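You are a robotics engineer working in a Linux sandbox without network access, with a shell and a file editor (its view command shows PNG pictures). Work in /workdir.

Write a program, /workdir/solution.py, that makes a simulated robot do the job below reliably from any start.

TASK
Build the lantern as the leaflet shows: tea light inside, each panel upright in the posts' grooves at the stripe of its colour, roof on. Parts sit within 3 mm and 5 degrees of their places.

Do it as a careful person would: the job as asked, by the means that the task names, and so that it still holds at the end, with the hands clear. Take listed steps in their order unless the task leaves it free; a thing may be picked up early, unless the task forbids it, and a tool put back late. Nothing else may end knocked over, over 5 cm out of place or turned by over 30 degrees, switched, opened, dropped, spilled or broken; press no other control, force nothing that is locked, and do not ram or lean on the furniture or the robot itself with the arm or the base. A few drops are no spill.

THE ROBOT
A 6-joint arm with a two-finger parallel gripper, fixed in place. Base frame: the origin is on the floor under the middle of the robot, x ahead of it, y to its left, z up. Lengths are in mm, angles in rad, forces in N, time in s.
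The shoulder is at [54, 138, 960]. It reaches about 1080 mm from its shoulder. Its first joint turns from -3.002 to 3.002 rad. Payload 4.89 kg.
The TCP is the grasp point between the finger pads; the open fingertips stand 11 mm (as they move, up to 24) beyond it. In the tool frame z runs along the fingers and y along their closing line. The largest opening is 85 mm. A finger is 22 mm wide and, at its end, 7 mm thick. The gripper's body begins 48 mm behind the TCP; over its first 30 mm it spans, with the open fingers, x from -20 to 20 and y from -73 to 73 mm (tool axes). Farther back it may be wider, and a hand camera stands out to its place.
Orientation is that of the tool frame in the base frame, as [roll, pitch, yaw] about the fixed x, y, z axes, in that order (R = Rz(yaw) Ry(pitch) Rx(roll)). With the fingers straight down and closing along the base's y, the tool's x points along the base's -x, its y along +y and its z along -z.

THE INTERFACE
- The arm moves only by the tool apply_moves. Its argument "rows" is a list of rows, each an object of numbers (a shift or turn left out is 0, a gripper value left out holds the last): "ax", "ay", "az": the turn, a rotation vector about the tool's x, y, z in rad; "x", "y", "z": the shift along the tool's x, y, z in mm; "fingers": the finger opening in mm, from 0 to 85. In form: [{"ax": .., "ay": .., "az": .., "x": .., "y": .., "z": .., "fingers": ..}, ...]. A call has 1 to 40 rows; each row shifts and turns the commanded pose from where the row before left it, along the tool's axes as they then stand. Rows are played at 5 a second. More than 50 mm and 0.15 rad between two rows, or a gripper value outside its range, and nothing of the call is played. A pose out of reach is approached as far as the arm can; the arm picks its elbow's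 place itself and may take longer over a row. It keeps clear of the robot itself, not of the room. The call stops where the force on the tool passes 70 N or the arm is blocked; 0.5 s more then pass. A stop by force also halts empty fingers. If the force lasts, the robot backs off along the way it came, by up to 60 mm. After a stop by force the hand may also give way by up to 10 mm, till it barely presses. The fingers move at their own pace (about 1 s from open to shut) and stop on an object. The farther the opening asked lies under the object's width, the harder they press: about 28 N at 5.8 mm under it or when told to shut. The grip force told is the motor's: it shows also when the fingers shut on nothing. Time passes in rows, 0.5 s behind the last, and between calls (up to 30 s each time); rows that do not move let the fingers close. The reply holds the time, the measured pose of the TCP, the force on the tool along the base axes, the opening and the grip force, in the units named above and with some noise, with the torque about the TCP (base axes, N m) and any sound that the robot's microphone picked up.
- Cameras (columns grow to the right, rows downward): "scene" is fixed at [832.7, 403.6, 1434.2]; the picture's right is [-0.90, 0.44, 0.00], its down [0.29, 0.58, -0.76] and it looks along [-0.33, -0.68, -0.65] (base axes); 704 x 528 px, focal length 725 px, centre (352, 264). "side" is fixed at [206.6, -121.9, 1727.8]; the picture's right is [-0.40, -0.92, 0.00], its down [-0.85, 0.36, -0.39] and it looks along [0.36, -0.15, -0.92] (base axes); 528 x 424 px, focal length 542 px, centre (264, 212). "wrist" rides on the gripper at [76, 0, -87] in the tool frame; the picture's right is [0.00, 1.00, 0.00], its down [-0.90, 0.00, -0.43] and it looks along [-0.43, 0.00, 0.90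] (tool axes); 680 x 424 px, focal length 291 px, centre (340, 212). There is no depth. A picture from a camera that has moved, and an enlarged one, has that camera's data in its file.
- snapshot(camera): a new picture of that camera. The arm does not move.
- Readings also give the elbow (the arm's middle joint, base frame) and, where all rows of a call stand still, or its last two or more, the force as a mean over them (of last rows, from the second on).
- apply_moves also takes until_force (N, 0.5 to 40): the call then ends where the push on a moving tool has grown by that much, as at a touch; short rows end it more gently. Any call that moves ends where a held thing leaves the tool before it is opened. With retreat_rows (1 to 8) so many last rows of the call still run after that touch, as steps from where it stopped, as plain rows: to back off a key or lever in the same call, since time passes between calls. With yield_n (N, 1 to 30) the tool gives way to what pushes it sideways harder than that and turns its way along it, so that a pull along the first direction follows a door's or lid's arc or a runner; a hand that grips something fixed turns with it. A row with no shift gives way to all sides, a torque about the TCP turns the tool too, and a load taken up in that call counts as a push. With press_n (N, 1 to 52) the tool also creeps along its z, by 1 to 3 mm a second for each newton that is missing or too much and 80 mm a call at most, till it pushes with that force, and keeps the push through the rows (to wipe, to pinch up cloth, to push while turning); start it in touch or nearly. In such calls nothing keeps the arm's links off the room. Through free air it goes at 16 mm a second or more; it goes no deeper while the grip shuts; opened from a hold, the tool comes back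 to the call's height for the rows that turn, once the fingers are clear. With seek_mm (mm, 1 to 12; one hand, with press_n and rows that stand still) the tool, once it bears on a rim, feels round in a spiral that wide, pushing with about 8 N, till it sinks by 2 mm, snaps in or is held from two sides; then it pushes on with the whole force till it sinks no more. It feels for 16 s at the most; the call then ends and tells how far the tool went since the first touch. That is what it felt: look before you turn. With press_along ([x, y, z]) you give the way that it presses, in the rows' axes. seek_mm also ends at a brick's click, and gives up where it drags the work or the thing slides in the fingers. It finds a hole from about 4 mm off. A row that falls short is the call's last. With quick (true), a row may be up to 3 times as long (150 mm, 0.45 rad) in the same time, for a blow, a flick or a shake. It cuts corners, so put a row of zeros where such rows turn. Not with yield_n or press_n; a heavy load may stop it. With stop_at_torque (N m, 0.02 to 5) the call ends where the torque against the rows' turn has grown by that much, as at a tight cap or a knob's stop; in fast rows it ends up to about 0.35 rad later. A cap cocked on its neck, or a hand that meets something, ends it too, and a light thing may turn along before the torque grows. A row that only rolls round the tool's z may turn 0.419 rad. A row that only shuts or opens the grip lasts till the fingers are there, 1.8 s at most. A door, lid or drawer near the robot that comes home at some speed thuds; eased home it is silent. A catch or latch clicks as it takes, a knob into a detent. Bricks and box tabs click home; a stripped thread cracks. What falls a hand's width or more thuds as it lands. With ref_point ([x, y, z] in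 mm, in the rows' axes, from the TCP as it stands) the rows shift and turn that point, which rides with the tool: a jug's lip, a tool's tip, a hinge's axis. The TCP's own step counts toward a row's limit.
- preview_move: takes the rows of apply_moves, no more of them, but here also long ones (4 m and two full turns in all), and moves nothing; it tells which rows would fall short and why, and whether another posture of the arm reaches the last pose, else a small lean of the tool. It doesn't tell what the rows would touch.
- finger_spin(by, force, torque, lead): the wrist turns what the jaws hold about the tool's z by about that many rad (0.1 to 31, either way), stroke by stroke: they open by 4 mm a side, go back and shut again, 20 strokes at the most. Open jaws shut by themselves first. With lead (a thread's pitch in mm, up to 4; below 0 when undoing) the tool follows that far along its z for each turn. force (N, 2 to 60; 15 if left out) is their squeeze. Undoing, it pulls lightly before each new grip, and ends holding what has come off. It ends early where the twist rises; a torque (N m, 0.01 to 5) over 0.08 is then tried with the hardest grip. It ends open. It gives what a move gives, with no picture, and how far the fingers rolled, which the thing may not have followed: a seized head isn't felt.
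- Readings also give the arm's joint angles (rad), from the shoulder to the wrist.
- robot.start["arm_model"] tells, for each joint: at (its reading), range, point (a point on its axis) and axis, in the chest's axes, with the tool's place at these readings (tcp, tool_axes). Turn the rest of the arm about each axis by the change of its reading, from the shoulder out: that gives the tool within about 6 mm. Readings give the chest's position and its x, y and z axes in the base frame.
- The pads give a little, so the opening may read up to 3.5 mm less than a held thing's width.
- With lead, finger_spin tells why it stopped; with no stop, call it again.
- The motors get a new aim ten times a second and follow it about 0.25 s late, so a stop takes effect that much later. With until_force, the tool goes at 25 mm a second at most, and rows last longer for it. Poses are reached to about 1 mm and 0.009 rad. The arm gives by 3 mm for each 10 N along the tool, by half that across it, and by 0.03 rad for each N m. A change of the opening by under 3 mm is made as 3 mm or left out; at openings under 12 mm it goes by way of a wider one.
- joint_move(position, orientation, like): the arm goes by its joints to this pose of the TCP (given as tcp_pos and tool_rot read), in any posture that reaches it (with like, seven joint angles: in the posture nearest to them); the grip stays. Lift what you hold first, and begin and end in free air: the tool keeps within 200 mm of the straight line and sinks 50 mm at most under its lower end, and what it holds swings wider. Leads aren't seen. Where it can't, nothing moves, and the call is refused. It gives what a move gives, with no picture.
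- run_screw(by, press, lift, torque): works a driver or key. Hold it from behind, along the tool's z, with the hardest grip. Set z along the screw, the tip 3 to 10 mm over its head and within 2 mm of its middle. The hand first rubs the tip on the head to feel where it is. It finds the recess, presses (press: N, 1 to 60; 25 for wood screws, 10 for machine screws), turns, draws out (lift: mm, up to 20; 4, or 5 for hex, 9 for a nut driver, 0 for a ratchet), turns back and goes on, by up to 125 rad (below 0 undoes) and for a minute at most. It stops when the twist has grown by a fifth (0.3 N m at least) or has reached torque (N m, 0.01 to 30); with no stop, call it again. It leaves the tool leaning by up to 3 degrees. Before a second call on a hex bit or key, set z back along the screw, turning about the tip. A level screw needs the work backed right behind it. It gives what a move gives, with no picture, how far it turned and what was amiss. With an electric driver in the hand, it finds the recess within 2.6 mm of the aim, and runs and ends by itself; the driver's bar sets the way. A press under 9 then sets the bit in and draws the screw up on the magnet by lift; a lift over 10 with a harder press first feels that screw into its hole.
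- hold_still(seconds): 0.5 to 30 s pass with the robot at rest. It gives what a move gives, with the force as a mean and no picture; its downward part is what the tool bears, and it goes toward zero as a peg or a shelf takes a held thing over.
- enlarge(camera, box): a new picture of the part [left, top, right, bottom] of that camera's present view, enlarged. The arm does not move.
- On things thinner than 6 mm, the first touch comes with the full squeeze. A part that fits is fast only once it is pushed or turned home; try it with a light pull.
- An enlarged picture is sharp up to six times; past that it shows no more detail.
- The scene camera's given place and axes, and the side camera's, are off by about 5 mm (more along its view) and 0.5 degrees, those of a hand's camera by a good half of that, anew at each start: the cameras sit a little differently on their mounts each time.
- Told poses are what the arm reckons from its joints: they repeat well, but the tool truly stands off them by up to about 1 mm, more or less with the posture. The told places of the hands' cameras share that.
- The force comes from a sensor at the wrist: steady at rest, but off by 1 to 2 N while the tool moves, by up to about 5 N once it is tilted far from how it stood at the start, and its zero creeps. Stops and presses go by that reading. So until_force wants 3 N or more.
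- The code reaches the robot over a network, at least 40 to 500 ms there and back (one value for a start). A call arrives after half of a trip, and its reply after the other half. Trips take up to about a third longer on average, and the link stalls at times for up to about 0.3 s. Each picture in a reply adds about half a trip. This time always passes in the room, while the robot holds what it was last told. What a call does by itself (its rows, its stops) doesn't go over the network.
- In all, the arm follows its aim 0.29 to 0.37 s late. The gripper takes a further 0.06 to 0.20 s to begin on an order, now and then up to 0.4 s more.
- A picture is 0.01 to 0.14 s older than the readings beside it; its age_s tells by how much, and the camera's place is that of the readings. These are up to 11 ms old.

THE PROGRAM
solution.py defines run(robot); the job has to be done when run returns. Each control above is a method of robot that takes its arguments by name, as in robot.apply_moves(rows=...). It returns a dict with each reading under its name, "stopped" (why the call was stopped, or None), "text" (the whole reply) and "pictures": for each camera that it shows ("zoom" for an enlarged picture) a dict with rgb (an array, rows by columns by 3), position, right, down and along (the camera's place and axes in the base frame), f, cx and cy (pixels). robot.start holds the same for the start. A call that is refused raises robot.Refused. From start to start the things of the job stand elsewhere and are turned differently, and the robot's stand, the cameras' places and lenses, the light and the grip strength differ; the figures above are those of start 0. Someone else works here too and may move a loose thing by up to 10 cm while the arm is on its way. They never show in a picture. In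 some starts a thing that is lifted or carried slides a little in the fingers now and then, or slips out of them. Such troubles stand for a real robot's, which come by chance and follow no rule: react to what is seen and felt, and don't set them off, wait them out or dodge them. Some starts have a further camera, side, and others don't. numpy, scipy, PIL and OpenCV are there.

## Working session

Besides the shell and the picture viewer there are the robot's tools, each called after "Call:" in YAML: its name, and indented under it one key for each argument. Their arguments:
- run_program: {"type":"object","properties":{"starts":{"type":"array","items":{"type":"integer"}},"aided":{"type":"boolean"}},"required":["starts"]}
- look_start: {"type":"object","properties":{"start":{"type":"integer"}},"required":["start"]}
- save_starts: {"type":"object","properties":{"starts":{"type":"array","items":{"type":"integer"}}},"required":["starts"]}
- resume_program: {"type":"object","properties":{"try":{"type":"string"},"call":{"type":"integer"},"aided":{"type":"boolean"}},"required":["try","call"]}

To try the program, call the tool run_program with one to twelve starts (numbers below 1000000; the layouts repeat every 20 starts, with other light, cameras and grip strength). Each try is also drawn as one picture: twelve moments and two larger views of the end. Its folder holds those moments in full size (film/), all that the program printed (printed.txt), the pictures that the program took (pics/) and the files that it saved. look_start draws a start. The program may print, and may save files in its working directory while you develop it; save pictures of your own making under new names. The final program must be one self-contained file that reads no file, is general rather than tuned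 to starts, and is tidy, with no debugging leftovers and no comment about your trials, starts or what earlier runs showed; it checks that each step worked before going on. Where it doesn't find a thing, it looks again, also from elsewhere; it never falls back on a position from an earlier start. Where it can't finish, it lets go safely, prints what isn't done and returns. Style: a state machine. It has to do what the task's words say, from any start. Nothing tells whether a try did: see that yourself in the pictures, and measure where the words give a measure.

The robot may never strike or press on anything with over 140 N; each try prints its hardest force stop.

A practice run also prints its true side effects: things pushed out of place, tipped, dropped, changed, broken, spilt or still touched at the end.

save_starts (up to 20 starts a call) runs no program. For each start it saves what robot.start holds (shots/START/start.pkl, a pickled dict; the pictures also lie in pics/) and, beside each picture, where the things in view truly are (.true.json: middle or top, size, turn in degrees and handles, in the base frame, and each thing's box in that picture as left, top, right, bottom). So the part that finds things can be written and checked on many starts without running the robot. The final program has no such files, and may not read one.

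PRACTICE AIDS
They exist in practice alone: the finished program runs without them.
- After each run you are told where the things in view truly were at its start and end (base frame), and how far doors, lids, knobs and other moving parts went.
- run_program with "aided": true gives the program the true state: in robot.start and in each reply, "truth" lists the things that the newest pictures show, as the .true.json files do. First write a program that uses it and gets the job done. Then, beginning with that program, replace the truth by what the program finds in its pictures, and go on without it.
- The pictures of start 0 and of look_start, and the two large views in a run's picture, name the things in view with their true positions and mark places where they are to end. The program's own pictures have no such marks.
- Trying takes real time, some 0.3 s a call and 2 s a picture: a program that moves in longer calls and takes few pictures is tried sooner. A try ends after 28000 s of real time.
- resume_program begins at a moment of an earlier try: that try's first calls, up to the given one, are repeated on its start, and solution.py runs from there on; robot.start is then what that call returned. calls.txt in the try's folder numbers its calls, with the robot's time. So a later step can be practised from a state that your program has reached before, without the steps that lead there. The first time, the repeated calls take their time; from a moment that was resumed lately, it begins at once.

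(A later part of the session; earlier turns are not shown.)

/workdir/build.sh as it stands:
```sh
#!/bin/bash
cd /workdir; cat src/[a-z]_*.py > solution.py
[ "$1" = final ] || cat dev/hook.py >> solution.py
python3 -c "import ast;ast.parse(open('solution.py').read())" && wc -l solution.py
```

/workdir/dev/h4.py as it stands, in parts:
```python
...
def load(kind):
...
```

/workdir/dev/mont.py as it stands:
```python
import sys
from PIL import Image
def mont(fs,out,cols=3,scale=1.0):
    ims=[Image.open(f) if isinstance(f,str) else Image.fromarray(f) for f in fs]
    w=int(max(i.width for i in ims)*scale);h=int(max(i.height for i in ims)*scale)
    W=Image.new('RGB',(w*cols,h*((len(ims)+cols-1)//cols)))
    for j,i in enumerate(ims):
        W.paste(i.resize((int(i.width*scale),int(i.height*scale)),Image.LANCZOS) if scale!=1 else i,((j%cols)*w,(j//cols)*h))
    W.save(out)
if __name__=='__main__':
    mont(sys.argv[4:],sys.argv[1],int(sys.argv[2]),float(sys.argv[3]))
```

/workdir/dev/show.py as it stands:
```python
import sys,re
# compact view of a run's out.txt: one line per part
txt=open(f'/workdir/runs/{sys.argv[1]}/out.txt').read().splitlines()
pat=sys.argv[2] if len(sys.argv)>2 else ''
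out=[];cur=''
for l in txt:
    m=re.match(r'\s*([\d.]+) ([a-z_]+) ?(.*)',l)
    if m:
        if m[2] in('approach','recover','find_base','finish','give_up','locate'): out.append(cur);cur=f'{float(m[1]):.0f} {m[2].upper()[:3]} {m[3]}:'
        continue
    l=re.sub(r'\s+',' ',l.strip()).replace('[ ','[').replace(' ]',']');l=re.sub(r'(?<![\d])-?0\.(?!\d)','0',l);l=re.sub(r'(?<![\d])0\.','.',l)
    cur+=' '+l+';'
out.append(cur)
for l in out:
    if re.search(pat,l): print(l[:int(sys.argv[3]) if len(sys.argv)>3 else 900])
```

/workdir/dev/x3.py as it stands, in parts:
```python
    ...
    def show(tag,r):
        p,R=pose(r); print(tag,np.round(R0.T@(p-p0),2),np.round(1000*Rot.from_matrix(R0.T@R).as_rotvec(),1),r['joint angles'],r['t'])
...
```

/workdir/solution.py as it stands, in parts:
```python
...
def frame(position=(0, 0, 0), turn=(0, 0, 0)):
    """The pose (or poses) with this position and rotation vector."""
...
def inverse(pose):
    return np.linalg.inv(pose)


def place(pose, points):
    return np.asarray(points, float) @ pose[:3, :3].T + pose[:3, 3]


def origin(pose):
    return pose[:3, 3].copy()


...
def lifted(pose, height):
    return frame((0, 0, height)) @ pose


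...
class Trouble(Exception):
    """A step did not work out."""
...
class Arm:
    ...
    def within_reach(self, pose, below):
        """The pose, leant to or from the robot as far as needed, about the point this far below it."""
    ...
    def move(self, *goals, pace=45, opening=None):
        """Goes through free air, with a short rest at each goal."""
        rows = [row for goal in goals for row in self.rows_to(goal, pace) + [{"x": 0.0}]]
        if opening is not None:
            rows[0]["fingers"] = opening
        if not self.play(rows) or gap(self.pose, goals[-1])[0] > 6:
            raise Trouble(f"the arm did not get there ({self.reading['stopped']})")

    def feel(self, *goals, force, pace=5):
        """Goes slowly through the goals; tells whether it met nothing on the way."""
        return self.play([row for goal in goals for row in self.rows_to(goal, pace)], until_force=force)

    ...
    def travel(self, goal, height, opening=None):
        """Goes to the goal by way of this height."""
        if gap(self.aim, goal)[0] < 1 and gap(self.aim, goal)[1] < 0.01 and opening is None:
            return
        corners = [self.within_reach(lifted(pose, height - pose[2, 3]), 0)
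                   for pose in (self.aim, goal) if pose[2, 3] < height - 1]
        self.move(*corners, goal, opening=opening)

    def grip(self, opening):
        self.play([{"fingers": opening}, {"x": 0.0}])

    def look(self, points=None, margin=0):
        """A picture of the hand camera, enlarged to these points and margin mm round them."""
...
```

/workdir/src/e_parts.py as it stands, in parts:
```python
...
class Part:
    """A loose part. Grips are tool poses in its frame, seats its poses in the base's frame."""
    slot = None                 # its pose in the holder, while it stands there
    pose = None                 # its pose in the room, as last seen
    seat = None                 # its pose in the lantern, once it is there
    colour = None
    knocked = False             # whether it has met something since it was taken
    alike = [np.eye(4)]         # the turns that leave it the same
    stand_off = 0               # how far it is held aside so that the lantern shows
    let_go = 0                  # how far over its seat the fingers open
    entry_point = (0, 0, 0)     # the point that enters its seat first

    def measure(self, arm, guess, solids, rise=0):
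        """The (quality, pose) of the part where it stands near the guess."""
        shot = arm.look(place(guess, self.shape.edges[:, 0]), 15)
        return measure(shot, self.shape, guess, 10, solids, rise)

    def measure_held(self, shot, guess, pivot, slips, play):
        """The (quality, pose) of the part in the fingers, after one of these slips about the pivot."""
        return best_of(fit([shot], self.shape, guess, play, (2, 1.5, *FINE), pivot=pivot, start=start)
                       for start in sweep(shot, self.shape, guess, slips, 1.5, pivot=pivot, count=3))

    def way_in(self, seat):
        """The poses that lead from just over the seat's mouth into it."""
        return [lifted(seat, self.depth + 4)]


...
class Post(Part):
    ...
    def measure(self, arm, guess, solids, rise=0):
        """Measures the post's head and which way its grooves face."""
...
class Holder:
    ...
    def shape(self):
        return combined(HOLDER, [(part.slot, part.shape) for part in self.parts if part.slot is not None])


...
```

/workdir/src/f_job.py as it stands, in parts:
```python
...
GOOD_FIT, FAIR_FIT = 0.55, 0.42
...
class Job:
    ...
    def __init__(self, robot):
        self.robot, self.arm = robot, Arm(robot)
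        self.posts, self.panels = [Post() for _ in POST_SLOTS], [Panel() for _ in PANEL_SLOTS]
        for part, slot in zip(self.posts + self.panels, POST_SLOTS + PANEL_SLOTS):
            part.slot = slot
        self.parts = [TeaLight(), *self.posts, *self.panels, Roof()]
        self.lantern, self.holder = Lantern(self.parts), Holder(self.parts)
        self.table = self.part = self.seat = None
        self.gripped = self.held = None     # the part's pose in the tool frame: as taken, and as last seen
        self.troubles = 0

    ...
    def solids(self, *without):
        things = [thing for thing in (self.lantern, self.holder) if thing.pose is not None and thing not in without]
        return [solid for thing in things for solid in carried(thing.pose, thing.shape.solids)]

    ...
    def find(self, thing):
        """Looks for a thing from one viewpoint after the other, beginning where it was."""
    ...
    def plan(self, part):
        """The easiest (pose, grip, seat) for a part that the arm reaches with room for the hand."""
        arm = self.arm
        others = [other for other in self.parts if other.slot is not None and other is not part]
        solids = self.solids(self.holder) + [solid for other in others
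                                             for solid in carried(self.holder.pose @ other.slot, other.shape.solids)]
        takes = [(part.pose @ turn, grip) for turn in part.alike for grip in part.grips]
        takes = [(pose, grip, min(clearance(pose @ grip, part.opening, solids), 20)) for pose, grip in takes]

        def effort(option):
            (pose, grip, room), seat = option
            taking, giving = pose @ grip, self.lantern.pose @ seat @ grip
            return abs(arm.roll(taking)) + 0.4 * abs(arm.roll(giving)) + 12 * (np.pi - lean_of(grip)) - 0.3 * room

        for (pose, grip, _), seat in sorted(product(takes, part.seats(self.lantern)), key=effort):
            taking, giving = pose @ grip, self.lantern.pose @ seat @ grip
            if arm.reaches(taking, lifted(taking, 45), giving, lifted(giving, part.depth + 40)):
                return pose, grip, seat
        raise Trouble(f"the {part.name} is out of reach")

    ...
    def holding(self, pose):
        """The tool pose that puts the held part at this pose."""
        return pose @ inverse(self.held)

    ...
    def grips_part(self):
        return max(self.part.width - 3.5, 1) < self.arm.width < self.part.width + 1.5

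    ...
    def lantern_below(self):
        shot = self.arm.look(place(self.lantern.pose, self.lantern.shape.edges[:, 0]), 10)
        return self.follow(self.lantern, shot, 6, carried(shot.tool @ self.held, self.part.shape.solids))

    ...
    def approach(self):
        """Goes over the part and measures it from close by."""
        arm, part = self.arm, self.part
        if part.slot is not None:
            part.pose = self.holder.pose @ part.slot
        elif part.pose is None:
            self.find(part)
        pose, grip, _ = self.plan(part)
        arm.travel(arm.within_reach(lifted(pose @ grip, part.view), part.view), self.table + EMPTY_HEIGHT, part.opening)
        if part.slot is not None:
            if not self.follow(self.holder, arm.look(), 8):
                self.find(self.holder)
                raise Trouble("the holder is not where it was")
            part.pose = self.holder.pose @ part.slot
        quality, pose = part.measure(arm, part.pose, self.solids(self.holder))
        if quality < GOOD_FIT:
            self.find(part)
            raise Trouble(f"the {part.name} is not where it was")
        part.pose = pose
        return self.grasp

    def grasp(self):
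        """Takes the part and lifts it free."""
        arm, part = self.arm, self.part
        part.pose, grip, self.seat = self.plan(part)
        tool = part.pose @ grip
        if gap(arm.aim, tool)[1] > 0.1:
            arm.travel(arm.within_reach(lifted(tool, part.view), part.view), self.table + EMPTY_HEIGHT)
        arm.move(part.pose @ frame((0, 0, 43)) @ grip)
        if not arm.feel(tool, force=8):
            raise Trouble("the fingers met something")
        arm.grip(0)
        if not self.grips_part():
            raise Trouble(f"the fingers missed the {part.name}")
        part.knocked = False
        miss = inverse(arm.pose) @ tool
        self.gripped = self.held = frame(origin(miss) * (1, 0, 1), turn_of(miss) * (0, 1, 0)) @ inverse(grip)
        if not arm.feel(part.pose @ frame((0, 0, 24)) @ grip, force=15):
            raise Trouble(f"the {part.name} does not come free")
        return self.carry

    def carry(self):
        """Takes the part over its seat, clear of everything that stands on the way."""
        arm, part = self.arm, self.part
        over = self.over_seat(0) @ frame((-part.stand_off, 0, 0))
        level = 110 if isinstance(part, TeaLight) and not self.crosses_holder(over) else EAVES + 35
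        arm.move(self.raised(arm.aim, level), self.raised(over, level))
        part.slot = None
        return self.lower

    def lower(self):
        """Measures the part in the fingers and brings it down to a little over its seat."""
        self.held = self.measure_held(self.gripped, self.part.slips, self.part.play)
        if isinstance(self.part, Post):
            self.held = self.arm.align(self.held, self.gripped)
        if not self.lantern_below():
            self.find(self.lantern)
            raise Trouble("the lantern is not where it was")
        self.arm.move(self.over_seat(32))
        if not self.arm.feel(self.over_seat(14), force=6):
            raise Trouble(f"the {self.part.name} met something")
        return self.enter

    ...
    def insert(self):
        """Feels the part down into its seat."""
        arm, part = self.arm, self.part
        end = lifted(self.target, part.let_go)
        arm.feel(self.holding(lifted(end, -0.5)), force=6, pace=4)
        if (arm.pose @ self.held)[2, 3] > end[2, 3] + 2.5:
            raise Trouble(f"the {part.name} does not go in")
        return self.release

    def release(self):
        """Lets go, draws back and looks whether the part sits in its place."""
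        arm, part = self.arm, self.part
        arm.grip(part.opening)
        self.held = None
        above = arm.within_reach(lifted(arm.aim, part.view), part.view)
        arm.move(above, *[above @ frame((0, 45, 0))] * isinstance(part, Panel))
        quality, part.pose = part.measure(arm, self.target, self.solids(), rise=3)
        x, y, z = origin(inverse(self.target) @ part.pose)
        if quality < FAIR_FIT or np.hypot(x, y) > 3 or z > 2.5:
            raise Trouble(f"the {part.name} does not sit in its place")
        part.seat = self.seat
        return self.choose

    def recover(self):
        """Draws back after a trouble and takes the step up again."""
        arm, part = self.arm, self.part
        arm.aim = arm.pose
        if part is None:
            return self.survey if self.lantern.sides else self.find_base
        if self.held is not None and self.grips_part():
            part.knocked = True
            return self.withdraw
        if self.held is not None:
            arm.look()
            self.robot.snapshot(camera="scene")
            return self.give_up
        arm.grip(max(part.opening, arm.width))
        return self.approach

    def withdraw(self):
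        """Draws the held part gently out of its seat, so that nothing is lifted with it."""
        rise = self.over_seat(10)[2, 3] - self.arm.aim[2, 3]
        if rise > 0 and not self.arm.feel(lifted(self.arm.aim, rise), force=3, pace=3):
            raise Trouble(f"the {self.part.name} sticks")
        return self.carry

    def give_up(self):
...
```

```bash
cd /workdir && cp -r src bak/src023 && python3 - <<'E'
s=open('src/e_parts.py').read()
s=s.replace('''    slot = None                 # its pose in the holder, while it stands there
''','''    slot = None                 # its pose in the holder, if it comes in one
    stored = False              # whether it stands there
''')
s=s.replace("for part in self.parts if part.slot is not None])","for part in self.parts if part.stored])")
s=s.replace('''    stand_off = 0               # how far it is held aside so that the lantern shows''','''    stand_off = 0               # how far it is held aside if it would hide the lantern''')
open('src/e_parts.py','w').write(s)

s=open('src/f_job.py').read()
s=s.replace("            part.slot = slot\n","            part.slot, part.stored = slot, True\n")
s=s.replace("        self.table = self.part = self.seat = None\n","        self.table = self.part = self.grip = self.seat = None\n")
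s=s.replace("if other.slot is not None and other is not part]","if other.stored and other is not part]")
s=s.replace('''        if part.slot is not None:
            part.pose = self.holder.pose @ part.slot
        elif''','''        if part.stored:
            part.pose = self.holder.pose @ part.slot
        elif''')
s=s.replace('''        if part.slot is not None:
            if not self.follow''','''        if part.stored:
            if not self.follow''')
s=s.replace('''            self.find(part)
            raise Trouble(f"the {part.name} is not where it was")''','''            part.stored, part.pose = False, None
            raise Trouble(f"the {part.name} is not where it was")''')
s=s.replace('''        part.pose, grip, self.seat = self.plan(part)
        tool = part.pose @ grip''','''        part.pose, grip, self.seat = self.plan(part)
        self.grip, tool = grip, part.pose @ grip''')
s=s.replace("        part.slot = None\n","        part.stored = False\n")
s=s.replace('''        if not self.lantern_below():
            raise Trouble("the lantern does not show as it should")''','''        if not part.stand_off and not self.lantern_below():
            raise Trouble("the lantern does not show as it should")''')
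s=s.replace('''        arm.feel(self.holding(lifted(end, -0.5)), force=6, pace=4)
''','''        if arm.feel(self.holding(lifted(end, -4 if part.stand_off else -0.5)), force=5, pace=4) and part.stand_off:
            raise Trouble(f"the {part.name} finds nothing to rest on")
''')
a=s.index('    def release(self):');b=s.index('    def withdraw(self):')
s=s[:a]+'''    def release(self):
        self.arm.grip(self.part.opening)
        self.held = None
        return self.inspect

    def inspect(self):
        """Draws back and looks whether the part sits in its place."""
        arm, part = self.arm, self.part
        above = arm.within_reach(lifted(self.target @ self.grip, part.view), part.view)
        arm.travel(above, above[2, 3])
        if isinstance(part, Panel):
            arm.move(above @ frame((0, 45, 0)))
        quality, pose = part.measure(arm, self.target, self.solids(), rise=3)
        x, y, z = origin(inverse(self.target) @ pose)
        if quality < FAIR_FIT or np.hypot(x, y) > 3 or z > 4:
            part.pose = pose if quality > GOOD_FIT else None
            raise Trouble(f"the {part.name} does not sit in its place")
        part.seat = self.seat
        return self.choose

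    def recover(self):
        """Takes the step up again after a trouble."""
        arm, part = self.arm, self.part
        arm.aim = arm.pose
        if part is None:
            return self.survey if self.lantern.sides else self.find_base
        if self.held is not None and self.grips_part():
            part.knocked = True
            return self.withdraw
        arm.grip(max(part.opening, arm.width))
        lost, self.held = self.held is not None, None
        if lost:
            arm.look()
            self.robot.snapshot(camera="scene")
        return self.inspect if lost and not part.stored else self.approach

'''+s[b:]
open('src/f_job.py','w').write(s)
s=open('dev/hook.py').read()
open('dev/hook.py','w').write(s)
s=open('dev/show.py').read()
open('dev/show.py','w').write(s)
E
./build.sh; python3 -c "import ast;ast.parse(open('solution.py').read())"; python3 - <<'E'
import pickle
s,L=pickle.load(open('/workdir/runs/023_start11/log.pkl','rb'))
for n in (33,34):
    k,kw,r=L[n-1];print(n,k,r.get('text','')[-420:] if n==34 else '',len(kw.get('rows',[])),r.get('tcp_pos'),r.get('t'))
E
```

```text
1305 solution.py
33 enlarge  0 None None
34 apply_moves -0.1, -0.3]
ft_torque: [0.05, -0.05, 0.0]
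grip_width: 0.9
finger_force: 1.5
joint angles: [-0.693, 0.518, 0.0, 1.798, 2.297, 1.576, -0.042]
elbow: [226.0, -128.9, 1329.1]
joints allow a turn about the tool's z of: [2.967, -2.967]
chest position: [-0.1, -0.0, 959.8]
chest axes: [[1.0, 0.0, 0.0], [0.0, 1.0, 0.0], [0.0, 0.0, 1.0]]
stopped in row 3: the held thing left the tool; the commanded pose is now the measured one 3 [601.4, -277.0, 819.4] 49.1
```

Call:
run_program:
  starts: [11,9,15,16,17,18,19,30,31,32]

```text
start 11: the program ran to its end; ended at 333 s after 235 calls; force stops 0; side effects: none; picture: runs/024_start11/film.png
truly, at the start (base frame, mm): lantern base middle [600.0, -276.0, 747.0], turned -97.0 degrees; grooved post middle [795.0, -35.0, 806.0], turned -137.0 degrees; grooved post middle [864.0, -108.0, 806.0], turned -137.0 degrees; grooved post middle [830.0, -72.0, 806.0], turned 43.0 degrees; grooved post middle [898.0, -145.0, 806.0], turned -47.0 degrees; heart panel middle [766.0, -136.0, 798.0], turned -137.0 degrees; tree panel middle [821.0, -194.0, 798.0], turned -137.0 degrees; star panel middle [739.0, -106.0, 798.0], turned -137.0 degrees; house panel middle [794.0, -165.0, 798.0], turned -137.0 degrees; battery tea light middle [438.0, -452.0, 753.0], turned 48.0 degrees; lantern roof middle [586.0, -509.0, 761.0], turned -126.0 degrees; orange strip middle [260.0, -468.0, 744.0], turned -134.0 degrees; pink long strip middle [362.0, -536.0, 744.0], turned -134.0 degrees; blue short strip middle [294.0, -519.0, 744.0], turned -133.0 degrees; teal short strip middle [416.0, -566.0, 744.0], turned -136.0 degrees
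truly, at the end (base frame, mm): lantern base middle [600.0, -276.0, 747.0], turned -97.0 degrees; grooved post middle [650.0, -237.0, 806.0], turned 173.0 degrees; grooved post middle [561.0, -225.0, 806.0], turned -97.0 degrees; grooved post middle [639.0, -326.0, 806.0], turned 83.0 degrees; grooved post middle [549.0, -315.0, 806.0], turned -7.0 degrees; heart panel middle [555.0, -270.0, 814.0], turned 83.0 degrees; tree panel middle [593.0, -320.0, 814.0], turned 173.0 degrees; star panel middle [644.0, -281.0, 814.0], turned 83.0 degrees; house panel middle [606.0, -231.0, 814.0], turned 173.0 degrees; battery tea light middle [599.0, -276.0, 771.0], turned 71.0 degrees; lantern roof middle [600.0, -275.0, 887.0], turned -97.0 degrees; parts holder middle [802.0, -131.0, 748.0], turned -137.0 degrees; lantern leaflet middle [929.0, -367.0, 868.0], turned -124.0 degrees
The lantern is built.

start 9: the program ran to its end; ended at 342 s after 242 calls; force stops 0; side effects: none; picture: runs/024_start9/film.png
truly, at the start (base frame, mm): lantern base middle [530.0, -278.0, 747.0], turned -57.0 degrees; grooved post middle [786.0, -56.0, 806.0], turned -131.0 degrees; grooved post middle [862.0, -121.0, 806.0], turned -131.0 degrees; grooved post middle [824.0, -89.0, 806.0], turned 49.0 degrees; grooved post middle [900.0, -154.0, 806.0], turned -41.0 degrees; heart panel middle [768.0, -159.0, 798.0], turned -131.0 degrees; tree panel middle [828.0, -211.0, 798.0], turned -131.0 degrees; star panel middle [737.0, -133.0, 798.0], turned -131.0 degrees; house panel middle [798.0, -185.0, 798.0], turned -131.0 degrees; battery tea light middle [401.0, -372.0, 753.0], turned -17.0 degrees; lantern roof middle [648.0, -397.0, 761.0], turned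 117.0 degrees; pink long strip middle [362.0, -536.0, 744.0], turned -134.0 degrees; orange strip middle [260.0, -468.0, 744.0], turned -134.0 degrees; blue short strip middle [294.0, -519.0, 744.0], turned -133.0 degrees; teal short strip middle [416.0, -566.0, 744.0], turned -136.0 degrees; white square middle [362.0, -621.0, 744.0], turned -138.0 degrees
truly, at the end (base frame, mm): lantern base middle [530.0, -278.0, 747.0], turned -57.0 degrees; grooved post middle [592.0, -291.0, 806.0], turned 122.0 degrees; grooved post middle [543.0, -216.0, 806.0], turned -147.0 degrees; grooved post middle [516.0, -340.0, 806.0], turned 33.0 degrees; grooved post middle [467.0, -265.0, 806.0], turned -57.0 degrees; heart panel middle [492.0, -302.0, 814.0], turned 123.0 degrees; tree panel middle [554.0, -315.0, 814.0], turned -147.0 degrees; star panel middle [568.0, -253.0, 814.0], turned 123.0 degrees; house panel middle [506.0, -240.0, 814.0], turned -147.0 degrees; battery tea light middle [529.0, -277.0, 771.0], turned -13.0 degrees; lantern roof middle [530.0, -278.0, 887.0], turned 123.0 degrees; parts holder middle [802.0, -151.0, 748.0], turned -131.0 degrees; pink long strip middle [362.0, -536.0, 744.0], turned -134.0 degrees; teal short strip middle [416.0, -566.0, 744.0], turned -136.0 degrees
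The lantern is built.

start 15: the program ran to its end; ended at 345 s after 250 calls; force stops 0; side effects: none; picture: runs/024_start15/film.png
truly, at the start (base frame, mm): lantern base middle [565.0, -312.0, 747.0], turned -53.0 degrees; grooved post middle [669.0, 34.0, 806.0], turned -104.0 degrees; grooved post middle [766.0, 9.0, 806.0], turned -104.0 degrees; grooved post middle [717.0, 22.0, 806.0], turned 76.0 degrees; grooved post middle [814.0, -3.0, 806.0], turned -14.0 degrees; heart panel middle [699.0, -66.0, 798.0], turned -104.0 degrees; tree panel middle [776.0, -86.0, 798.0], turned -104.0 degrees; star panel middle [660.0, -57.0, 798.0], turned -104.0 degrees; house panel middle [737.0, -76.0, 798.0], turned -104.0 degrees; battery tea light middle [411.0, -120.0, 753.0], turned 173.0 degrees; lantern roof middle [504.0, -466.0, 761.0], turned 139.0 degrees; parts holder middle [727.0, -44.0, 748.0], turned -104.0 degrees; pincushion top middle [778.0, 191.0, 754.0], turned 45.0 degrees; china thimble middle [834.0, 247.0, 747.0], turned -135.0 degrees; upper tier middle [887.0, 124.0, 747.0], turned -135.0 degrees; brass thumb nut middle [937.0, 17.0, 758.0], turned -135.0 degrees
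truly, at the end (base frame, mm): lantern base middle [565.0, -312.0, 747.0], turned -53.0 degrees; grooved post middle [629.0, -320.0, 806.0], turned 127.0 degrees; grooved post middle [574.0, -249.0, 806.0], turned -142.0 degrees; grooved post middle [557.0, -375.0, 806.0], turned 37.0 degrees; grooved post middle [502.0, -303.0, 806.0], turned -52.0 degrees; heart panel middle [529.0, -338.0, 814.0], turned -53.0 degrees; tree panel middle [592.0, -348.0, 814.0], turned 37.0 degrees; star panel middle [601.0, -284.0, 814.0], turned -53.0 degrees; house panel middle [538.0, -275.0, 814.0], turned 37.0 degrees; battery tea light middle [565.0, -312.0, 771.0], turned 152.0 degrees; lantern roof middle [565.0, -311.0, 887.0], turned 127.0 degrees; lantern leaflet middle [866.0, -355.0, 868.0], turned -132.0 degrees; teal short strip middle [346.0, -496.0, 744.0], turned -136.0 degrees; parts holder middle [726.0, -43.0, 748.0], turned -104.0 degrees; pink long strip middle [291.0, -465.0, 744.0], turned -134.0 degrees
The lantern is built.

start 16: the program ran to its end; ended at 369 s after 235 calls; force stops 0; side effects: none; picture: runs/024_start16/film.png
truly, at the start (base frame, mm): lantern base middle [444.0, -311.0, 747.0], turned -125.0 degrees; grooved post middle [658.0, -51.0, 806.0], turned -143.0 degrees; grooved post middle [717.0, -131.0, 806.0], turned -143.0 degrees; grooved post middle [688.0, -91.0, 806.0], turned 37.0 degrees; grooved post middle [747.0, -171.0, 806.0], turned -53.0 degrees; heart panel middle [617.0, -147.0, 798.0], turned -143.0 degrees; tree panel middle [665.0, -211.0, 798.0], turned -143.0 degrees; star panel middle [593.0, -115.0, 798.0], turned -143.0 degrees; house panel middle [641.0, -179.0, 798.0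], turned -143.0 degrees; battery tea light middle [235.0, -510.0, 753.0], turned 141.0 degrees; lantern roof middle [491.0, -597.0, 761.0], turned 58.0 degrees; orange strip middle [154.0, -574.0, 744.0], turned -134.0 degrees; blue short strip middle [188.0, -625.0, 744.0], turned -133.0 degrees; pink long strip middle [256.0, -642.0, 744.0], turned -134.0 degrees; teal short strip middle [310.0, -672.0, 744.0], turned -136.0 degrees; white square middle [256.0, -727.0, 744.0], turned -138.0 degrees
truly, at the end (base frame, mm): lantern base middle [444.0, -311.0, 747.0], turned -125.0 degrees; grooved post middle [507.0, -300.0, 806.0], turned 145.0 degrees; grooved post middle [433.0, -248.0, 806.0], turned -125.0 degrees; grooved post middle [455.0, -373.0, 806.0], turned 55.0 degrees; grooved post middle [381.0, -322.0, 806.0], turned -35.0 degrees; heart panel middle [408.0, -285.0, 814.0], turned 55.0 degrees; tree panel middle [418.0, -347.0, 814.0], turned 145.0 degrees; star panel middle [481.0, -337.0, 814.0], turned 55.0 degrees; house panel middle [470.0, -274.0, 814.0], turned 145.0 degrees; battery tea light middle [445.0, -311.0, 771.0], turned 165.0 degrees; lantern roof middle [445.0, -311.0, 887.0], turned 55.0 degrees; parts holder middle [652.0, -146.0, 748.0], turned -144.0 degrees
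The lantern is built.

start 17: the program ran to its end; ended at 354 s after 235 calls; force stops 0; side effects: none; picture: runs/024_start17/film.png
truly, at the start (base frame, mm): lantern base middle [406.0, 272.0, 747.0], turned 163.0 degrees; grooved post middle [438.0, 532.0, 806.0], turned -88.0 degrees; grooved post middle [538.0, 536.0, 806.0], turned -88.0 degrees; grooved post middle [488.0, 534.0, 806.0], turned 92.0 degrees; grooved post middle [588.0, 538.0, 806.0], turned 2.0 degrees; heart panel middle [495.0, 444.0, 798.0], turned -88.0 degrees; tree panel middle [575.0, 447.0, 798.0], turned -88.0 degrees; star panel middle [455.0, 442.0, 798.0], turned -88.0 degrees; house panel middle [535.0, 446.0, 798.0], turned -88.0 degrees; battery tea light middle [326.0, 124.0, 753.0], turned 14.0 degrees; lantern roof middle [586.0, 133.0, 761.0], turned -84.0 degrees; parts holder middle [515.0, 474.0, 748.0], turned -88.0 degrees
truly, at the end (base frame, mm): lantern base middle [406.0, 272.0, 747.0], turned 163.0 degrees; grooved post middle [462.0, 302.0, 806.0], turned 163.0 degrees; grooved post middle [376.0, 329.0, 806.0], turned -107.0 degrees; grooved post middle [435.0, 216.0, 806.0], turned 73.0 degrees; grooved post middle [350.0, 242.0, 806.0], turned -17.0 degrees; heart panel middle [419.0, 315.0, 814.0], turned 162.0 degrees; tree panel middle [363.0, 286.0, 814.0], turned -107.0 degrees; star panel middle [392.0, 229.0, 814.0], turned 163.0 degrees; house panel middle [449.0, 259.0, 814.0], turned -107.0 degrees; battery tea light middle [406.0, 271.0, 771.0], turned 24.0 degrees; lantern roof middle [406.0, 273.0, 887.0], turned -107.0 degrees; parts holder middle [515.0, 474.0, 748.0], turned -88.0 degrees
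The lantern is built.

start 18: the program ran to its end; ended at 496 s after 394 calls; force stops 0; side effects: none; picture: runs/024_start18/film.png
truly, at the start (base frame, mm): lantern base middle [508.0, -272.0, 747.0], turned -73.0 degrees; grooved post middle [726.0, -13.0, 806.0], turned -151.0 degrees; grooved post middle [774.0, -100.0, 806.0], turned -151.0 degrees; grooved post middle [750.0, -56.0, 806.0], turned 29.0 degrees; grooved post middle [799.0, -144.0, 806.0], turned -61.0 degrees; heart panel middle [673.0, -103.0, 798.0], turned -151.0 degrees; tree panel middle [712.0, -173.0, 798.0], turned -151.0 degrees; star panel middle [653.0, -68.0, 798.0], turned -151.0 degrees; house panel middle [692.0, -138.0, 798.0], turned -151.0 degrees; battery tea light middle [296.0, -271.0, 753.0], turned -133.0 degrees; lantern roof middle [406.0, -460.0, 761.0], turned -109.0 degrees; parts holder middle [709.0, -108.0, 748.0], turned -151.0 degrees; pincushion top middle [707.0, 120.0, 754.0], turned 45.0 degrees; brass thumb nut middle [866.0, -53.0, 758.0], turned -135.0 degrees; upper tier middle [817.0, 53.0, 747.0], turned -135.0 degrees; lantern leaflet middle [764.0, -426.0, 868.0], turned -140.0 degrees
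truly, at the end (base frame, mm): lantern base middle [508.0, -272.0, 747.0], turned -73.0 degrees; grooved post middle [564.0, -302.0, 806.0], turned 107.0 degrees; grooved post middle [538.0, -216.0, 806.0], turned -163.0 degrees; grooved post middle [478.0, -328.0, 806.0], turned 16.0 degrees; grooved post middle [452.0, -242.0, 806.0], turned -73.0 degrees; heart panel middle [465.0, -285.0, 814.0], turned 107.0 degrees; tree panel middle [521.0, -316.0, 814.0], turned -163.0 degrees; star panel middle [551.0, -259.0, 814.0], turned 107.0 degrees; house panel middle [495.0, -229.0, 814.0], turned -164.0 degrees; battery tea light middle [508.0, -273.0, 771.0], turned -117.0 degrees; lantern roof middle [456.0, -478.0, 761.0], turned 144.0 degrees; lantern leaflet middle [764.0, -427.0, 868.0], turned -140.0 degrees
Not done: roof

start 19: the program ran to its end; ended at 134 s after 114 calls; force stops 0; side effects: luminary light broken; picture: runs/024_start19/film.png
truly, at the start (base frame, mm): lantern base middle [500.0, -305.0, 747.0], turned -11.0 degrees; grooved post middle [698.0, -11.0, 806.0], turned -140.0 degrees; grooved post middle [762.0, -88.0, 806.0], turned -140.0 degrees; grooved post middle [730.0, -49.0, 806.0], turned 40.0 degrees; grooved post middle [794.0, -126.0, 806.0], turned -50.0 degrees; heart panel middle [663.0, -109.0, 798.0], turned -140.0 degrees; tree panel middle [714.0, -171.0, 798.0], turned -140.0 degrees; star panel middle [638.0, -78.0, 798.0], turned -140.0 degrees; house panel middle [689.0, -140.0, 798.0], turned -140.0 degrees; battery tea light middle [409.0, -400.0, 753.0], turned -135.0 degrees; lantern roof middle [488.0, -604.0, 761.0], turned 124.0 degrees; pincushion top middle [742.0,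 156.0, 754.0], turned 45.0 degrees; china thimble middle [799.0, 212.0, 747.0], turned -135.0 degrees; upper tier middle [852.0, 88.0, 747.0], turned -135.0 degrees; parts holder middle [699.0, -107.0, 748.0], turned -140.0 degrees; brass thumb nut middle [902.0, -18.0, 758.0], turned -135.0 degrees
truly, at the end (base frame, mm): lantern base middle [500.0, -305.0, 747.0], turned -11.0 degrees; grooved post middle [698.0, -11.0, 806.0], turned -140.0 degrees; grooved post middle [762.0, -88.0, 806.0], turned -140.0 degrees; grooved post middle [730.0, -49.0, 806.0], turned 40.0 degrees; grooved post middle [794.0, -126.0, 806.0], turned -50.0 degrees; heart panel middle [663.0, -109.0, 798.0], turned -140.0 degrees; tree panel middle [714.0, -171.0, 798.0], turned -140.0 degrees; star panel middle [638.0, -78.0, 798.0], turned -140.0 degrees; house panel middle [689.0, -140.0, 798.0], turned -140.0 degrees; battery tea light middle [409.0, -400.0, 753.0], turned -135.0 degrees; lantern roof middle [488.0, -604.0, 761.0], turned 124.0 degrees; teal short strip middle [310.0, -531.0, 744.0], turned -136.0 degrees; pink long strip middle [256.0, -501.0, 744.0], turned -134.0 degrees; pink short strip middle [315.0, -611.0, 744.0], turned -138.0 degrees; blue short strip middle [188.0, -484.0, 744.0], turned -133.0 degrees; white square middle [256.0, -585.0, 744.0], turned -138.0 degrees
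Not done: tea light, post, post, post, post, yellow panel, pink panel, blue panel, green panel, roof

start 30: the program ran to its end; ended at 42 s after 42 calls; force stops 0; side effects: none; picture: runs/024_start30/film.png
truly, at the start (base frame, mm): lantern base middle [605.0, -250.0, 747.0], turned -133.0 degrees; grooved post middle [756.0, -19.0, 806.0], turned -118.0 degrees; grooved post middle [844.0, -66.0, 806.0], turned -118.0 degrees; grooved post middle [800.0, -43.0, 806.0], turned 62.0 degrees; grooved post middle [888.0, -90.0, 806.0], turned -28.0 degrees; heart panel middle [760.0, -123.0, 798.0], turned -118.0 degrees; tree panel middle [831.0, -161.0, 798.0], turned -118.0 degrees; star panel middle [725.0, -104.0, 798.0], turned -118.0 degrees; house panel middle [796.0, -142.0, 798.0], turned -118.0 degrees; battery tea light middle [336.0, -271.0, 753.0], turned 55.0 degrees; lantern roof middle [518.0, -454.0, 761.0], turned -128.0 degrees; parts holder middle [793.0, -108.0, 748.0], turned -118.0 degrees; lantern leaflet middle [892.0, -336.0, 868.0], turned -136.0 degrees
truly, at the end (base frame, mm): lantern base middle [605.0, -250.0, 747.0], turned -133.0 degrees; grooved post middle [756.0, -19.0, 806.0], turned -118.0 degrees; grooved post middle [844.0, -66.0, 806.0], turned -118.0 degrees; grooved post middle [800.0, -43.0, 806.0], turned 62.0 degrees; grooved post middle [888.0, -90.0, 806.0], turned -28.0 degrees; heart panel middle [760.0, -123.0, 798.0], turned -118.0 degrees; tree panel middle [831.0, -161.0, 798.0], turned -118.0 degrees; star panel middle [725.0, -104.0, 798.0], turned -118.0 degrees; house panel middle [796.0, -142.0, 798.0], turned -118.0 degrees; battery tea light middle [336.0, -271.0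, 753.0], turned 55.0 degrees; lantern roof middle [518.0, -454.0, 761.0], turned -128.0 degrees
Not done: tea light, post, post, post, post, yellow panel, pink panel, blue panel, green panel, roof

start 31: the program ran to its end; ended at 396 s after 235 calls; force stops 0; side effects: none; picture: runs/024_start31/film.png
truly, at the start (base frame, mm): lantern base middle [600.0, -276.0, 747.0], turned -97.0 degrees; grooved post middle [795.0, -35.0, 806.0], turned -137.0 degrees; grooved post middle [864.0, -108.0, 806.0], turned -137.0 degrees; grooved post middle [830.0, -72.0, 806.0], turned 43.0 degrees; grooved post middle [898.0, -145.0, 806.0], turned -47.0 degrees; heart panel middle [766.0, -136.0, 798.0], turned -137.0 degrees; tree panel middle [821.0, -194.0, 798.0], turned -137.0 degrees; star panel middle [739.0, -106.0, 798.0], turned -137.0 degrees; house panel middle [794.0, -165.0, 798.0], turned -137.0 degrees; battery tea light middle [438.0, -452.0, 753.0], turned 48.0 degrees; lantern roof middle [586.0, -509.0, 761.0], turned -126.0 degrees; orange strip middle [260.0, -468.0, 744.0], turned -134.0 degrees; pink long strip middle [362.0, -536.0, 744.0], turned -134.0 degrees; blue short strip middle [294.0, -519.0, 744.0], turned -133.0 degrees; teal short strip middle [416.0, -566.0, 744.0], turned -136.0 degrees; white square middle [362.0, -621.0, 744.0], turned -138.0 degrees
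truly, at the end (base frame, mm): lantern base middle [600.0, -276.0, 747.0], turned -97.0 degrees; grooved post middle [651.0, -236.0, 806.0], turned 173.0 degrees; grooved post middle [561.0, -225.0, 806.0], turned -97.0 degrees; grooved post middle [640.0, -326.0, 806.0], turned 83.0 degrees; grooved post middle [550.0, -315.0, 806.0], turned -6.0 degrees; heart panel middle [556.0, -270.0, 814.0], turned 83.0 degrees; tree panel middle [595.0, -320.0, 814.0], turned 173.0 degrees; star panel middle [645.0, -281.0, 814.0], turned 83.0 degrees; house panel middle [606.0, -231.0, 814.0], turned 173.0 degrees; battery tea light middle [600.0, -276.0, 771.0], turned 72.0 degrees; lantern roof middle [601.0, -276.0, 887.0], turned -97.0 degrees; parts holder middle [802.0, -131.0, 748.0], turned -137.0 degrees; lantern leaflet middle [929.0, -367.0, 868.0], turned -124.0 degrees
The lantern is built.

start 32: the program ran to its end; ended at 364 s after 235 calls; force stops 0; side effects: none; picture: runs/024_start32/film.png
truly, at the start (base frame, mm): lantern base middle [634.0, -380.0, 747.0], turned 168.0 degrees; grooved post middle [776.0, -102.0, 806.0], turned -138.0 degrees; grooved post middle [843.0, -177.0, 806.0], turned -138.0 degrees; grooved post middle [810.0, -139.0, 806.0], turned 42.0 degrees; grooved post middle [876.0, -214.0, 806.0], turned -48.0 degrees; heart panel middle [744.0, -201.0, 798.0], turned -138.0 degrees; tree panel middle [797.0, -261.0, 798.0], turned -138.0 degrees; star panel middle [718.0, -171.0, 798.0], turned -138.0 degrees; house panel middle [771.0, -231.0, 798.0], turned -138.0 degrees; battery tea light middle [444.0, -418.0, 753.0], turned 80.0 degrees; lantern roof middle [664.0, -658.0, 761.0], turned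 -154.0 degrees
truly, at the end (base frame, mm): lantern base middle [634.0, -380.0, 747.0], turned 168.0 degrees; grooved post middle [687.0, -345.0, 806.0], turned 169.0 degrees; grooved post middle [599.0, -327.0, 806.0], turned -101.0 degrees; grooved post middle [669.0, -433.0, 806.0], turned 78.0 degrees; grooved post middle [581.0, -415.0, 806.0], turned -12.0 degrees; heart panel middle [643.0, -336.0, 814.0], turned 168.0 degrees; tree panel middle [590.0, -371.0, 814.0], turned 78.0 degrees; star panel middle [625.0, -424.0, 814.0], turned 168.0 degrees; house panel middle [678.0, -389.0, 814.0], turned 78.0 degrees; battery tea light middle [634.0, -379.0, 771.0], turned 96.0 degrees; lantern roof middle [633.0, -380.0, 887.0], turned -102.0 degrees; parts holder middle [780.0, -198.0, 748.0], turned -139.0 degrees; lantern leaflet middle [982.0, -435.0, 868.0], turned -126.0 degrees; teal short strip middle [452.0, -602.0, 744.0], turned -136.0 degrees; pink long strip middle [397.0, -571.0, 744.0], turned -134.0 degrees
The lantern is built.
```

```bash
cd /workdir && for s in 19 30; do echo == $s; python3 dev/show.py 024_start$s '' 500; done; echo == 18; python3 dev/show.py 024_start18 'roof|REC|SLID' 500; for s in 11 9 15 16 17 31 32; do echo == $s; python3 dev/show.py 024_start$s 'REC|SLID' 260; done
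```

```text
== 19

0 FIN : FOUND holder .81 [699. -108. 735.] -140; H .8 [.6 .7];
34 APP tea light: FOUND tea light .84 [408. -400. 735.] 0; #26 part .82 [.3 -.3 0] [0 0 0]; w 33.6 39.3; grasp: the fingers missed the tea light;
46 REC tea light:
48 APP tea light: #32 part .4 [.3 -2.1 0] [0 0 0]; approach: the tea light is not where it was;
51 REC tea light:
53 APP tea light: FOUND tea light .63 [408. -400. 735.] 0; #48 part .41 [.3 -.4 0] [0 0 0]; approach: the tea light is not where it was;
67 REC tea light:
69 APP tea light: FOUND tea light .63 [408. -400. 735.] 0; #64 part .46 [.6 -.2 0] [0 0 0]; approach: the tea light is not where it was;
84 REC tea light:
85 APP tea light: FOUND tea light .63 [408. -400. 735.] 0; #80 part .46 [.1 -.5 0] [0 0 0]; approach: the tea light is not where it was;
100 REC tea light:
101 APP tea light: FOUND tea light .66 [408. -400. 735.] 0; #96 part .43 [.4 -.2 0] [0 0 0]; approach: the tea light is not where it was;
116 REC tea light:
117 APP tea light: FOUND tea light .72 [408. -400. 735.] 0; #112 part .42 [.6 -.2 0] [0 0 0]; approach: the tea light is not where it was;
132 GIV tea light: Not done: tea light, post, post, post, post, yellow panel, pink panel, blue panel, green panel, roof;
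== 30

0 FIN : FOUND holder .77 [795. -111. 736.] -119; H .8 [-1.2 2.4];
30 APP tea light: FOUND tea light .57 [1092. -419. 736.] 0; approach: the tea light is out of reach;
38 REC tea light: recover: 85.2 is not a number from 0 to 85;
38 REC tea light: recover: 85.2 is not a number from 0 to 85;
38 REC tea light: recover: 85.2 is not a number from 0 to 85;
38 REC tea light: recover: 85.2 is not a number from 0 to 85;
38 REC tea light: recover: 85.2 is not a number from 0 to 85;
38 REC tea light: recover: 85.2 is not a number from 0 to 85;
38 GIV tea light: Not done: tea light, post, post, post, post, yellow panel, pink panel, blue panel, green panel, roof;
== 18
183 APP yellow panel: H .75 [.7 -.7]; #129 part .84 [-.4 0 0] [-1. 0 0]; w 2.8 16.4; #135 held .91 [0 .1 7.4] [5. -1. -2.] SLID; L .93 [-.5 -.1] 2; slide .9 -.1; L .92 [0 -.1] 2; #143 held .82 [-1.1 0 1.4] [3. -20. -2.]; drag .2; in [.1 -.1 -.8] [0 -1. 2.] [.7, .6, 2.6]; #150 check .56 [0 0 -.2] [0 0 0];
345 APP roof: FOUND roof .95 [405. -462. 736.] 71; #227 part .97 [2. .1 0] [0 0 0]; w 23.6 20.4; [232] STOP stopped in row 12: the held thing left the tool [.1, .7, .5] .0; carry: the arm did not get there (stopped in row 12: the held thing left the tool; the commanded pose is now the measured one);
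363 REC roof: #237 check .3 [-5.6 .2 .6] [0 0 0]; inspect: the roof does not sit in its place;
367 REC roof:
369 APP roof: approach: the roof is not to be seen;
391 REC roof:
394 APP roof: approach: the roof is not to be seen;
417 REC roof:
419 APP roof: approach: the roof is not to be seen;
442 REC roof:
445 APP roof: approach: the roof is not to be seen;
467 REC roof:
470 APP roof: approach: the roof is not to be seen;
492 GIV roof: Not done: roof;
== 11
== 9
160 APP yellow panel: H .75 [0 0]; #122 part .99 [-.1 .1 0] [1. -1. 2.]; w 2.9 30.3; #128 held .95 [0 .1 11.9] [1. -4. -1.] SLID; L .85 [.4 -.2] 2; slide .9 .4; L .88 [.1 .1] 2; #136 held .89 [-1.2 0 1.4] [-1. -21. -2.]; drag .4; in [-.5 -.6 -.4] [-1. -1. 3.] 
199 APP blue panel: H .78 [-.7 .8]; #146 part .86 [-.1 0 0] [0 -1. -1.]; w 2.9 30.2; #152 held .81 [-.1 0 11.9] [-2. 1. 0] SLID; L .84 [-1.6 .3] 3; slide .9 -.0; L .84 [.3 -.1] 3; #160 held .79 [-.6 -.1 1.] [-1. -6. 1.]; drag .0; in [-.3 0 -.2] [2. 2. 2.] [-.1
== 15
== 16
== 17
208 APP blue panel: H .8 [-.6 .4]; #145 part .73 [0 -.2 0] [-7. 0 2.]; w 2.6 31.4; #151 held .81 [.4 .1 19.5] [-1. -1. -5.] SLID; L .88 [-.7 0] 4; slide .7 .4; L .87 [-.1 .1] 4; #159 held .87 [-1.3 .1 .4] [-2. -1. -2.]; drag -.4; in [-.4 -.1 -.4] [-4. 2. -2.] 
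== 31
== 32
```

```bash
cd /workdir && grep -h -A0 -E '^   w 3[0-9]\.' runs/0{16,18,23,24}*/out.txt | tr -d '\n'; echo; python3 - <<'E'
import pickle,sys
sys.path.insert(0,'dev')
from mont import mont
import cv2
ims=[]
s,L=pickle.load(open('/workdir/runs/024_start18/log.pkl','rb'))
for n in range(232,250):
    k,kw,r=L[n-1]
    if r.get('pictures'):
        for c,p in r['pictures'].items():
            if len(ims)<3: ims.append(cv2.resize(p['rgb'],(680,424)));print(n,k,c)
s,L=pickle.load(open('/workdir/runs/024_start19/log.pkl','rb'))
for n in (26,32): ims.append(L[n-1][2]['pictures']['zoom']['rgb'])
print(L[28][2]['text'][-500:])
s,L=pickle.load(open('/workdir/runs/024_start30/log.pkl','rb'))
ims.append([r['pictures']['wrist']['rgb'] for k,kw,r in L if k=='snapshot' and 'wrist' in r['pictures']][-2])
mont([cv2.resize(i,(680,424)) for i in ims],'pics/a.png',2)
E
```

```text
   w 36.9 19.6--   w 36.1 37.1--   w 37.2 21.5--   w 36.4 43.8--   w 36.9 41.6--   w 36.9 33.2--   w 36.8 22.3--   w 36.8 37.8--   w 36.0 35.9--   w 36.9 39.9--   w 36.9 22.2--   w 36.8 27.8--   w 35.6 36.6--   w 37.2 21.0--   w 33.6 39.3--   w 37.2 22.0--   w 36.7 28.4--   w 36.0 35.9
234 snapshot wrist
235 snapshot scene
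237 enlarge zoom
t: 46.4
tcp_pos: [409.1, -401.5, 763.6]
tool_rot: [3.136, 0.002, 1.574]
force: [-0.3, 0.1, 1.7]
mean force: [-0.22, -0.02, 0.94]
ft_torque: [0.0, -0.03, 0.03]
grip_width: 33.6
finger_force: 39.3
joint angles: [-1.112, 0.492, 0.0, 2.075, 2.571, 1.567, 0.456]
elbow: [155.0, -177.0, 1334.2]
joints allow a turn about the tool's z of: [2.443, -3.491]
chest position: [0.0, -0.2, 960.1]
chest axes: [[1.0, 0.0, 0.0], [0.0, 1.0, 0.0], [0.0, 0.0, 1.0]]
```

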